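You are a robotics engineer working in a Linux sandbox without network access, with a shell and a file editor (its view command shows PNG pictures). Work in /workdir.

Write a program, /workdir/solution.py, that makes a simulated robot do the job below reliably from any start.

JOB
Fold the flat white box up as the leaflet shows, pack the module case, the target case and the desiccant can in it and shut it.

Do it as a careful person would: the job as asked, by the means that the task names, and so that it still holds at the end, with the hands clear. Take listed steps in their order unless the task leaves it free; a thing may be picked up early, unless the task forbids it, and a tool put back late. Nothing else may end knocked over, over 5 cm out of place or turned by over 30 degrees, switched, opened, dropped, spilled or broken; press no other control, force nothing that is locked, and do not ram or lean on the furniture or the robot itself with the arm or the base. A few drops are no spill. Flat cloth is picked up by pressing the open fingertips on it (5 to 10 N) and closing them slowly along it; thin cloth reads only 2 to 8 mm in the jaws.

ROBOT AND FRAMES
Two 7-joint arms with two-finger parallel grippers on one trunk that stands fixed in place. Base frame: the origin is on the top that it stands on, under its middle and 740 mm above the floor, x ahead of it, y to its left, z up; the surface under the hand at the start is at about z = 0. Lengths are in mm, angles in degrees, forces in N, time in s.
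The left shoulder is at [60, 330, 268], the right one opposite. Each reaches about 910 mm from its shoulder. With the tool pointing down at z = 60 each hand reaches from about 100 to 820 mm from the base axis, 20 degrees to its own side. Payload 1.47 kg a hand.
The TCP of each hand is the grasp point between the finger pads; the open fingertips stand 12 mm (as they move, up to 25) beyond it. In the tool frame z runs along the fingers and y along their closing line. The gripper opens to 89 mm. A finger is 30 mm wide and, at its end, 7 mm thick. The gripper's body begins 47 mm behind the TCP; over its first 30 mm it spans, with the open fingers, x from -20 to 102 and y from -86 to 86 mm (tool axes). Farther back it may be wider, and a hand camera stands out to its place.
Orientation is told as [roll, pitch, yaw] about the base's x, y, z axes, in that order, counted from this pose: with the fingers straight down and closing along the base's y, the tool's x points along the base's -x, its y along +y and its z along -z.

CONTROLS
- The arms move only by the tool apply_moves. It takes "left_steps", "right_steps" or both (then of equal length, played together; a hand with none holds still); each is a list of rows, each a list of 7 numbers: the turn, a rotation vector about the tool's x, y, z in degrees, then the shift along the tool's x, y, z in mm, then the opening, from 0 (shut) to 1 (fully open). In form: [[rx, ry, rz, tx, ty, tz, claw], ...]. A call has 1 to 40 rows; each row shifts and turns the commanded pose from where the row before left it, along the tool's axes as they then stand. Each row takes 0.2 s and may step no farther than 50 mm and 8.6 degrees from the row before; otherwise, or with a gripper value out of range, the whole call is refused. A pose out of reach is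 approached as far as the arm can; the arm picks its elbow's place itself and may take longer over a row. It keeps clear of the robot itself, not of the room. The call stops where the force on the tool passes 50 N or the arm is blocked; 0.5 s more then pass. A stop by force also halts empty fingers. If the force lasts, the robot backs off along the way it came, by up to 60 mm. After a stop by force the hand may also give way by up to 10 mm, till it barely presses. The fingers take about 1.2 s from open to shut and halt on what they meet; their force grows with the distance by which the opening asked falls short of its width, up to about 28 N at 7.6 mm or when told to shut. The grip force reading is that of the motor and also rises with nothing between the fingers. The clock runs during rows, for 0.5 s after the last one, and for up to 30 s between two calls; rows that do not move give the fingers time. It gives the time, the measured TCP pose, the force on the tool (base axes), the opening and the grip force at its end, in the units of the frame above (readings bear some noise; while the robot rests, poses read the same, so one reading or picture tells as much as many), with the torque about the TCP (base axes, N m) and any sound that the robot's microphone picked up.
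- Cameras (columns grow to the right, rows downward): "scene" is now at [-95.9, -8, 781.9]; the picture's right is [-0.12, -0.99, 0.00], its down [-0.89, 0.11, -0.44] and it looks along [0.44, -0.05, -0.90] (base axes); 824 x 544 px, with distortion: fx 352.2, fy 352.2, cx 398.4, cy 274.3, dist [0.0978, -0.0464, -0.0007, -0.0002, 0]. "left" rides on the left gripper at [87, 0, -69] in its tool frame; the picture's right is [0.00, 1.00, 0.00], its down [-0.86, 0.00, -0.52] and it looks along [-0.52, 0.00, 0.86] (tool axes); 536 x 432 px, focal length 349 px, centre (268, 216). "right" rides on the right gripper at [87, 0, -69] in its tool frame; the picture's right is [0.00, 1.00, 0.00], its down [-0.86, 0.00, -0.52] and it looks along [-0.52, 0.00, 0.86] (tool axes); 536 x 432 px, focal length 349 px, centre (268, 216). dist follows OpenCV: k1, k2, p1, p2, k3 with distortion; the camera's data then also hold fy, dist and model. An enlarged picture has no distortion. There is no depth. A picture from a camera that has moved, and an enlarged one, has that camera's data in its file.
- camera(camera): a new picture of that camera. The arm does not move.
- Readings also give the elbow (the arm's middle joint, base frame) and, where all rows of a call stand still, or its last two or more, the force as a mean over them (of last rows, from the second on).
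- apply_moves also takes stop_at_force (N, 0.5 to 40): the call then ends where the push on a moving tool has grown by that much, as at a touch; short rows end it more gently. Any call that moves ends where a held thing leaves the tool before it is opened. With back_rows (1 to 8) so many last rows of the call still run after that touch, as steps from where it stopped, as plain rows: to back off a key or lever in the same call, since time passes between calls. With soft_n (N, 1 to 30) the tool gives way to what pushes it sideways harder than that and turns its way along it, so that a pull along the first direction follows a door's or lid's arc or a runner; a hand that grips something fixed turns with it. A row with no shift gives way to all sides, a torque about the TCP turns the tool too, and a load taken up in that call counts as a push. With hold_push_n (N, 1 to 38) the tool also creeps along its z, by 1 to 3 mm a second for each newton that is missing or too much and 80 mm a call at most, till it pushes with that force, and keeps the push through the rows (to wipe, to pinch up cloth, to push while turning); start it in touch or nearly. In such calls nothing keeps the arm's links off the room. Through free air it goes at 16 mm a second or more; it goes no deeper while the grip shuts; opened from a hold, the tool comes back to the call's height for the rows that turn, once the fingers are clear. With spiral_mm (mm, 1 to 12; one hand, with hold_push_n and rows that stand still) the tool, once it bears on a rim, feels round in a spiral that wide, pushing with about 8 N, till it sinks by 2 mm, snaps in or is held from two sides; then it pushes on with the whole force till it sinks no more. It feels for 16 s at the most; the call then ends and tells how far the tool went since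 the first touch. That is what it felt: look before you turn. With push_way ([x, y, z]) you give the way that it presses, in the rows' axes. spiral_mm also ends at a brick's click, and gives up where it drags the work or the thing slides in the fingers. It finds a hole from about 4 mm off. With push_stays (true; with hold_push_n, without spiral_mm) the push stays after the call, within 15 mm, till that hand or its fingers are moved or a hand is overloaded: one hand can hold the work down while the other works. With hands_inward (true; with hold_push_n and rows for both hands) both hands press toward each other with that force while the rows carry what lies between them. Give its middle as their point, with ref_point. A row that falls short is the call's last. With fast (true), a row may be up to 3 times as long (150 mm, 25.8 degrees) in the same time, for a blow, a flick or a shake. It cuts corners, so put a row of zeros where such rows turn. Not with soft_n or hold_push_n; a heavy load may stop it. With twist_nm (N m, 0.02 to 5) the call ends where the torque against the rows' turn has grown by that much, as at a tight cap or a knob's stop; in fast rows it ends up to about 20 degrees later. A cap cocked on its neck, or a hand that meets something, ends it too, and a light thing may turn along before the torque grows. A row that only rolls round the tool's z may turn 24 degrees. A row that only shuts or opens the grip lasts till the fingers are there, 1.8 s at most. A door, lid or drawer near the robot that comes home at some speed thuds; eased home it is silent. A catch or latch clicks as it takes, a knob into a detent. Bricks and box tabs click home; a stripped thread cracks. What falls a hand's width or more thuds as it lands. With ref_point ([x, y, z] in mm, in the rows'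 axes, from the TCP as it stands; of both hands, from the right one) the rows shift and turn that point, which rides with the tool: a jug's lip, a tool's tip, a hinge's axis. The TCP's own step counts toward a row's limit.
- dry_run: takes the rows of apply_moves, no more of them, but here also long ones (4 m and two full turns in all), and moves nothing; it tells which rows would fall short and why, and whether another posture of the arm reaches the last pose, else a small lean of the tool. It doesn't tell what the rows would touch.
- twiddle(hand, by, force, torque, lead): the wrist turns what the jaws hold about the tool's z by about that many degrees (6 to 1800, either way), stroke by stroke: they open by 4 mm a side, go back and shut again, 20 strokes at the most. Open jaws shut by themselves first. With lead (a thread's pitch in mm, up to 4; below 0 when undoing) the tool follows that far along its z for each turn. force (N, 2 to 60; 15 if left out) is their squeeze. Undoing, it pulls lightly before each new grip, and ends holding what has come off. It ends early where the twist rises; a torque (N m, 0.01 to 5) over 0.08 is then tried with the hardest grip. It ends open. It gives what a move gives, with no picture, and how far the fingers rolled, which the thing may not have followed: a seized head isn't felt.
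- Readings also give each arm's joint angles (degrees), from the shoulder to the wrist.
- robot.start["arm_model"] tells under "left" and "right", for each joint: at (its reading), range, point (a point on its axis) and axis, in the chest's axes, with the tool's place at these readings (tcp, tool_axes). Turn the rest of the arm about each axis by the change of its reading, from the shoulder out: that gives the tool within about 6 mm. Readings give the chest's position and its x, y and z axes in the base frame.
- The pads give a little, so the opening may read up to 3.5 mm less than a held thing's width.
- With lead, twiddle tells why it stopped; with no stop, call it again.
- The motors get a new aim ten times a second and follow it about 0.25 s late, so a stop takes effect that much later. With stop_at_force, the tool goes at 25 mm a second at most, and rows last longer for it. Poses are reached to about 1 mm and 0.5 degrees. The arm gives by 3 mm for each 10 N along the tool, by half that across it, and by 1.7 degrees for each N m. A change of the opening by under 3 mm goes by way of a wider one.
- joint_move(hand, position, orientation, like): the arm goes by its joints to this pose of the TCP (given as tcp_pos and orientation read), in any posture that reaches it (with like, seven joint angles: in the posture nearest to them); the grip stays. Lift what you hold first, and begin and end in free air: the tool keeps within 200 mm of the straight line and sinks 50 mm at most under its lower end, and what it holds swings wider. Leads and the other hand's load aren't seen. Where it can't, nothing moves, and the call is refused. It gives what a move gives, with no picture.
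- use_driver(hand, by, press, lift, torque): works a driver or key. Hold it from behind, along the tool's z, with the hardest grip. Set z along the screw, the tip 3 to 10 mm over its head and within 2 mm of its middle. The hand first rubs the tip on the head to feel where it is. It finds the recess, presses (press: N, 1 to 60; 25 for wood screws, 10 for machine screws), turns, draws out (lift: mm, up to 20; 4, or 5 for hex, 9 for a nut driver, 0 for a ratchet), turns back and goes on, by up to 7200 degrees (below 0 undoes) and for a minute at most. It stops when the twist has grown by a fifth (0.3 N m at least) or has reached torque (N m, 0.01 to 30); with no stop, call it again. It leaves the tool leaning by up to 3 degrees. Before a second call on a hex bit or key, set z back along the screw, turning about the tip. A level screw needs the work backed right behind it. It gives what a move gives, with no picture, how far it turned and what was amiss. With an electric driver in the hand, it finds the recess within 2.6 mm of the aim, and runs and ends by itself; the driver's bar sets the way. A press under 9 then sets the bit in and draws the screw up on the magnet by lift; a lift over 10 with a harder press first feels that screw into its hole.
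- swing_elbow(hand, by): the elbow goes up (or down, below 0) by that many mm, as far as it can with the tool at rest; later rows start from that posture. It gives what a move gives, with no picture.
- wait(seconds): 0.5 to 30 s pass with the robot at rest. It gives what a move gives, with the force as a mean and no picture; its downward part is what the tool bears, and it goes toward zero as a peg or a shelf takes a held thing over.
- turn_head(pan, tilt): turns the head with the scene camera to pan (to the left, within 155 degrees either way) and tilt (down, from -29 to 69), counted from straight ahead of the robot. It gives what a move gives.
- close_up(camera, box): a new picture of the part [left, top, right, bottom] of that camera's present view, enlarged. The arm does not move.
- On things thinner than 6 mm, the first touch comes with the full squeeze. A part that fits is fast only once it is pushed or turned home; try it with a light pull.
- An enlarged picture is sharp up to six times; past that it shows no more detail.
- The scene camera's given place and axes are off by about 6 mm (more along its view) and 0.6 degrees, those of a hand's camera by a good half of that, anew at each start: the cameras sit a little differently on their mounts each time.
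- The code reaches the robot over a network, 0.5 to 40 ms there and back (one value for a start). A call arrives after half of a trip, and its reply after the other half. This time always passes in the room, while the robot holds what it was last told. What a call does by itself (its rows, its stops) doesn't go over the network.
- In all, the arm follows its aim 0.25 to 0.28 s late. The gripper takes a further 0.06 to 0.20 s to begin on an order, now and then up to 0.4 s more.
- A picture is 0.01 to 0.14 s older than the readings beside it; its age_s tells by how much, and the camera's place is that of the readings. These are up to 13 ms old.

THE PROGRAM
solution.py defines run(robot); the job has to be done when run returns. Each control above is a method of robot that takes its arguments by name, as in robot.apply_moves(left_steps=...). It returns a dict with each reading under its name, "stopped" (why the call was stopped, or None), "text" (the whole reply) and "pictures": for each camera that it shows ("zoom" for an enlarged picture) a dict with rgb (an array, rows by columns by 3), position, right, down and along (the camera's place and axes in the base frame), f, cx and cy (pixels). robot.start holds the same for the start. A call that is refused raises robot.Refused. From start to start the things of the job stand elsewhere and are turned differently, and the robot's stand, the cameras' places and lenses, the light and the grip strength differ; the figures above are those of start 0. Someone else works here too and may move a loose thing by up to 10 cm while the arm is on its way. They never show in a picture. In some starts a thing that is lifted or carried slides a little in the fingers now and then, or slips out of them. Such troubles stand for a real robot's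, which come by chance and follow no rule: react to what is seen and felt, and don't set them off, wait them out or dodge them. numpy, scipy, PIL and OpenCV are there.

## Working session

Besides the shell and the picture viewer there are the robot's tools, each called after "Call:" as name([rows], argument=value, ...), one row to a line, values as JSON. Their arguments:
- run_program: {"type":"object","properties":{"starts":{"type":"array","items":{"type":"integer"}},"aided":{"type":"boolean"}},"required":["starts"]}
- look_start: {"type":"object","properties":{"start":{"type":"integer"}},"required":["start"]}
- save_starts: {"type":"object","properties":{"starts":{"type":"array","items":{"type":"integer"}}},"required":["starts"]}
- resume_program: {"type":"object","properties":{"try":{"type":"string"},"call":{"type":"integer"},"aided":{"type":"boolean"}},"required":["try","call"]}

Start 0 reads:
time_s: 0.0
left_tcp_pos: [386.9, 61.0, 341.5]
left_orientation: [0.0, 0.0, 0.0]
left_force: [-1.1, 0.3, 0.1]
left_moment: [0.02, 0.0, 0.0]
left_width: 88.7
left_finger_force: 0.0
left_joint angles: [32.1, -10.9, 6.6, 109.8, 1.2, 80.9, -141.6]
left_elbow: [53.2, 327.8, 563.2]
right_tcp_pos: [467.0, -461.7, 327.0]
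right_orientation: [0.0, 0.0, 0.0]
right_force: [0.4, 0.2, -0.2]
right_moment: [0.0, -0.01, 0.02]
right_width: 88.8
right_finger_force: 0.1
right_joint angles: [-64.3, -13.7, 41.1, 111.2, 9.1, 79.4, 154.3]
right_elbow: [75.0, -287.4, 559.1]
chest position: [0.1, 0.0, 268.1]
chest axes: [[1.0, -0.0004, 0.0], [0.0004, 1.0, 0.0], [0.0, 0.0, 1.0]]
head pan, tilt: [-7.1, 63.9]
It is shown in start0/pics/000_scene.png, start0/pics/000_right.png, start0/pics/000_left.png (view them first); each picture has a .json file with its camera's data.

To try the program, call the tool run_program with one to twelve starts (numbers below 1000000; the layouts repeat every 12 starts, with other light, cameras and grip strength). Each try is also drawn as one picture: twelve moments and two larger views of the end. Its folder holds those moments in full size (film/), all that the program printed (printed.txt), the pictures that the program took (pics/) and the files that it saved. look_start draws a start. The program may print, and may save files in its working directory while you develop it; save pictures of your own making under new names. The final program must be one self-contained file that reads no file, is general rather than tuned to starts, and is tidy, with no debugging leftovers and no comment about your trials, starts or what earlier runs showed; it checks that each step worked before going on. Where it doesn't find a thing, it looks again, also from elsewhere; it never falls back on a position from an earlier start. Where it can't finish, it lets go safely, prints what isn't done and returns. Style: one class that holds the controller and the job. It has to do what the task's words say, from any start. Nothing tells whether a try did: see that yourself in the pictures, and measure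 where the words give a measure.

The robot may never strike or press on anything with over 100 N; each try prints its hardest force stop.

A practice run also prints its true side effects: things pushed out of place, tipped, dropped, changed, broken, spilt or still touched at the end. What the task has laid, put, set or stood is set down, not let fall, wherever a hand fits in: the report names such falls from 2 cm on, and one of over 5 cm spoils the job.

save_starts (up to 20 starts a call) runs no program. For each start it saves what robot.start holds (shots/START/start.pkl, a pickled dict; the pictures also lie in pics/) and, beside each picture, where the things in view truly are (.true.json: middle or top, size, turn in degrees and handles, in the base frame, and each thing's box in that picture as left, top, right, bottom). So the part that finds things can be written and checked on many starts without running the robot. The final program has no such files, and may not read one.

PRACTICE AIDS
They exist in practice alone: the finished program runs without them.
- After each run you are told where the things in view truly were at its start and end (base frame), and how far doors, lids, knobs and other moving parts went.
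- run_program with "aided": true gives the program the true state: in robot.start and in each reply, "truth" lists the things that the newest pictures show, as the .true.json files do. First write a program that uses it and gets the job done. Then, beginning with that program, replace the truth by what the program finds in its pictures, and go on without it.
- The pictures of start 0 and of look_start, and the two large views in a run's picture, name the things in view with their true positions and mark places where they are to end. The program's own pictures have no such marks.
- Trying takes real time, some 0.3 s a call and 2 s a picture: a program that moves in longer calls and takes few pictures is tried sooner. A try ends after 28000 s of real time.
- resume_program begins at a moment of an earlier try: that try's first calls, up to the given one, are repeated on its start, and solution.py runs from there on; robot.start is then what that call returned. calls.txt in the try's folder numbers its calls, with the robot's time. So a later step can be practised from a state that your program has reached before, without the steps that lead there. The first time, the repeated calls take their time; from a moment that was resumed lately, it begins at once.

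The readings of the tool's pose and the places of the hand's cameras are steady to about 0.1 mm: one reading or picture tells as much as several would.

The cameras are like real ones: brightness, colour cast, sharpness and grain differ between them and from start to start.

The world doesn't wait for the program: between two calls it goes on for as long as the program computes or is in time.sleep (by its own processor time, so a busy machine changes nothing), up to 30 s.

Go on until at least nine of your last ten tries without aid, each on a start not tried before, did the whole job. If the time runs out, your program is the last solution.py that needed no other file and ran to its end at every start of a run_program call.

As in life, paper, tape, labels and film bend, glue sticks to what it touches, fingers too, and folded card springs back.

```bash
cd /workdir; ls -laR . | head -60; cat start0/pics/*.json; nproc; free -g
```

```text
.:
total 16
drwxr-xr-x  4 agent agent 4096 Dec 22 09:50 .
drwxr-xr-x 22 root  root  4096 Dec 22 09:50 ..
drwxr-xr-x  2 agent agent 4096 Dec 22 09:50 pics
drwxr-xr-x  3 agent agent 4096 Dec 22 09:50 start0

./pics:
total 8
drwxr-xr-x 2 agent agent 4096 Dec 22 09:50 .
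drwxr-xr-x 4 agent agent 4096 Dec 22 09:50 ..

./start0:
total 12
drwxr-xr-x 3 agent agent 4096 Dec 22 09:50 .
drwxr-xr-x 4 agent agent 4096 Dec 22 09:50 ..
drwxr-xr-x 2 agent agent 4096 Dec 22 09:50 pics

./start0/pics:
total 1004
drwxr-xr-x 2 agent agent   4096 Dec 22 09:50 .
drwxr-xr-x 3 agent agent   4096 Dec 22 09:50 ..
-rw-r--r-- 1 agent agent    191 Jan  1  1970 000_left.json
-rw-r--r-- 1 agent agent 265031 Jan  1  1970 000_left.png
-rw-r--r-- 1 agent agent    191 Jan  1  1970 000_right.json
-rw-r--r-- 1 agent agent 223439 Jan  1  1970 000_right.png
-rw-r--r-- 1 agent agent    274 Jan  1  1970 000_scene.json
-rw-r--r-- 1 agent agent 513793 Jan  1  1970 000_scene.png
{"position": [299.2, 60.5, 411.2], "right": [-0.0009, 1.0, 0.0008], "down": [0.8552, 0.0005, 0.5182], "along": [0.5182, 0.0011, -0.8552], "f": 349.3, "cx": 268.0, "cy": 216.0, "age_s": 0.028}{"position": [379.8, -462.2, 396.3], "right": [-0.0002, 1.0, 0.0003], "down": [0.8556, -0.0, 0.5177], "along": [0.5177, 0.0004, -0.8556], "f": 349.3, "cx": 268.0, "cy": 216.0, "age_s": 0.031}{"position": [-95.9, -8.0, 781.9], "right": [-0.1248, -0.9922, 0.0], "down": [-0.891, 0.1121, -0.4399], "along": [0.4364, -0.0549, -0.8981], "f": 352.2, "cx": 398.4, "cy": 274.3, "fy": 352.2, "dist": [0.0978, -0.0464, -0.0007, -0.0002, 0], "model": "radial", "age_s": 0.043}2
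               total        used        free      shared  buff/cache   available
Mem:               3           0           3           0           0           3
Swap:              0           0           0
```

View /workdir/start0/pics/000_scene.png

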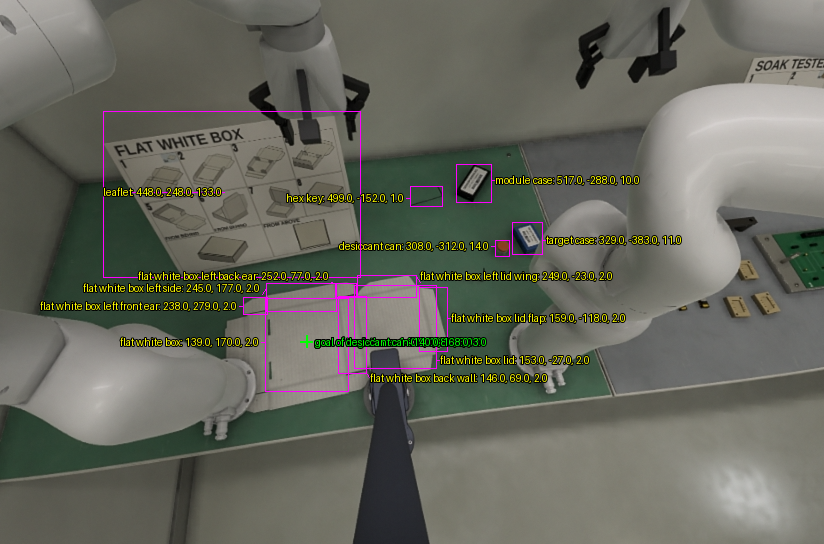

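View /workdir/start0/pics/000_right.png

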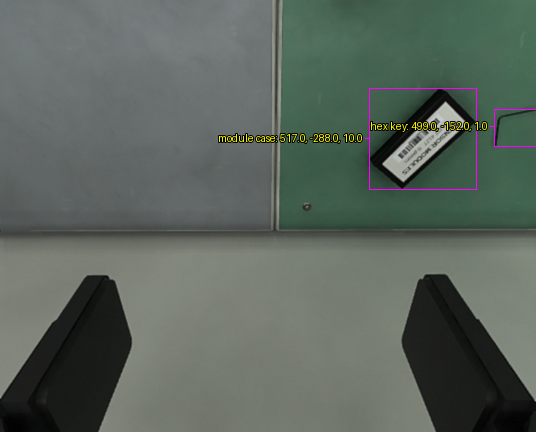

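View /workdir/start0/pics/000_left.png

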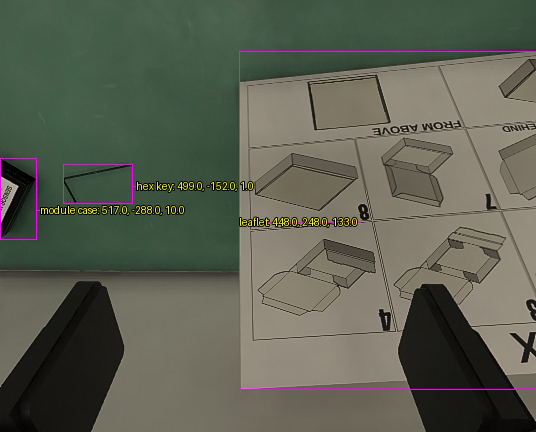

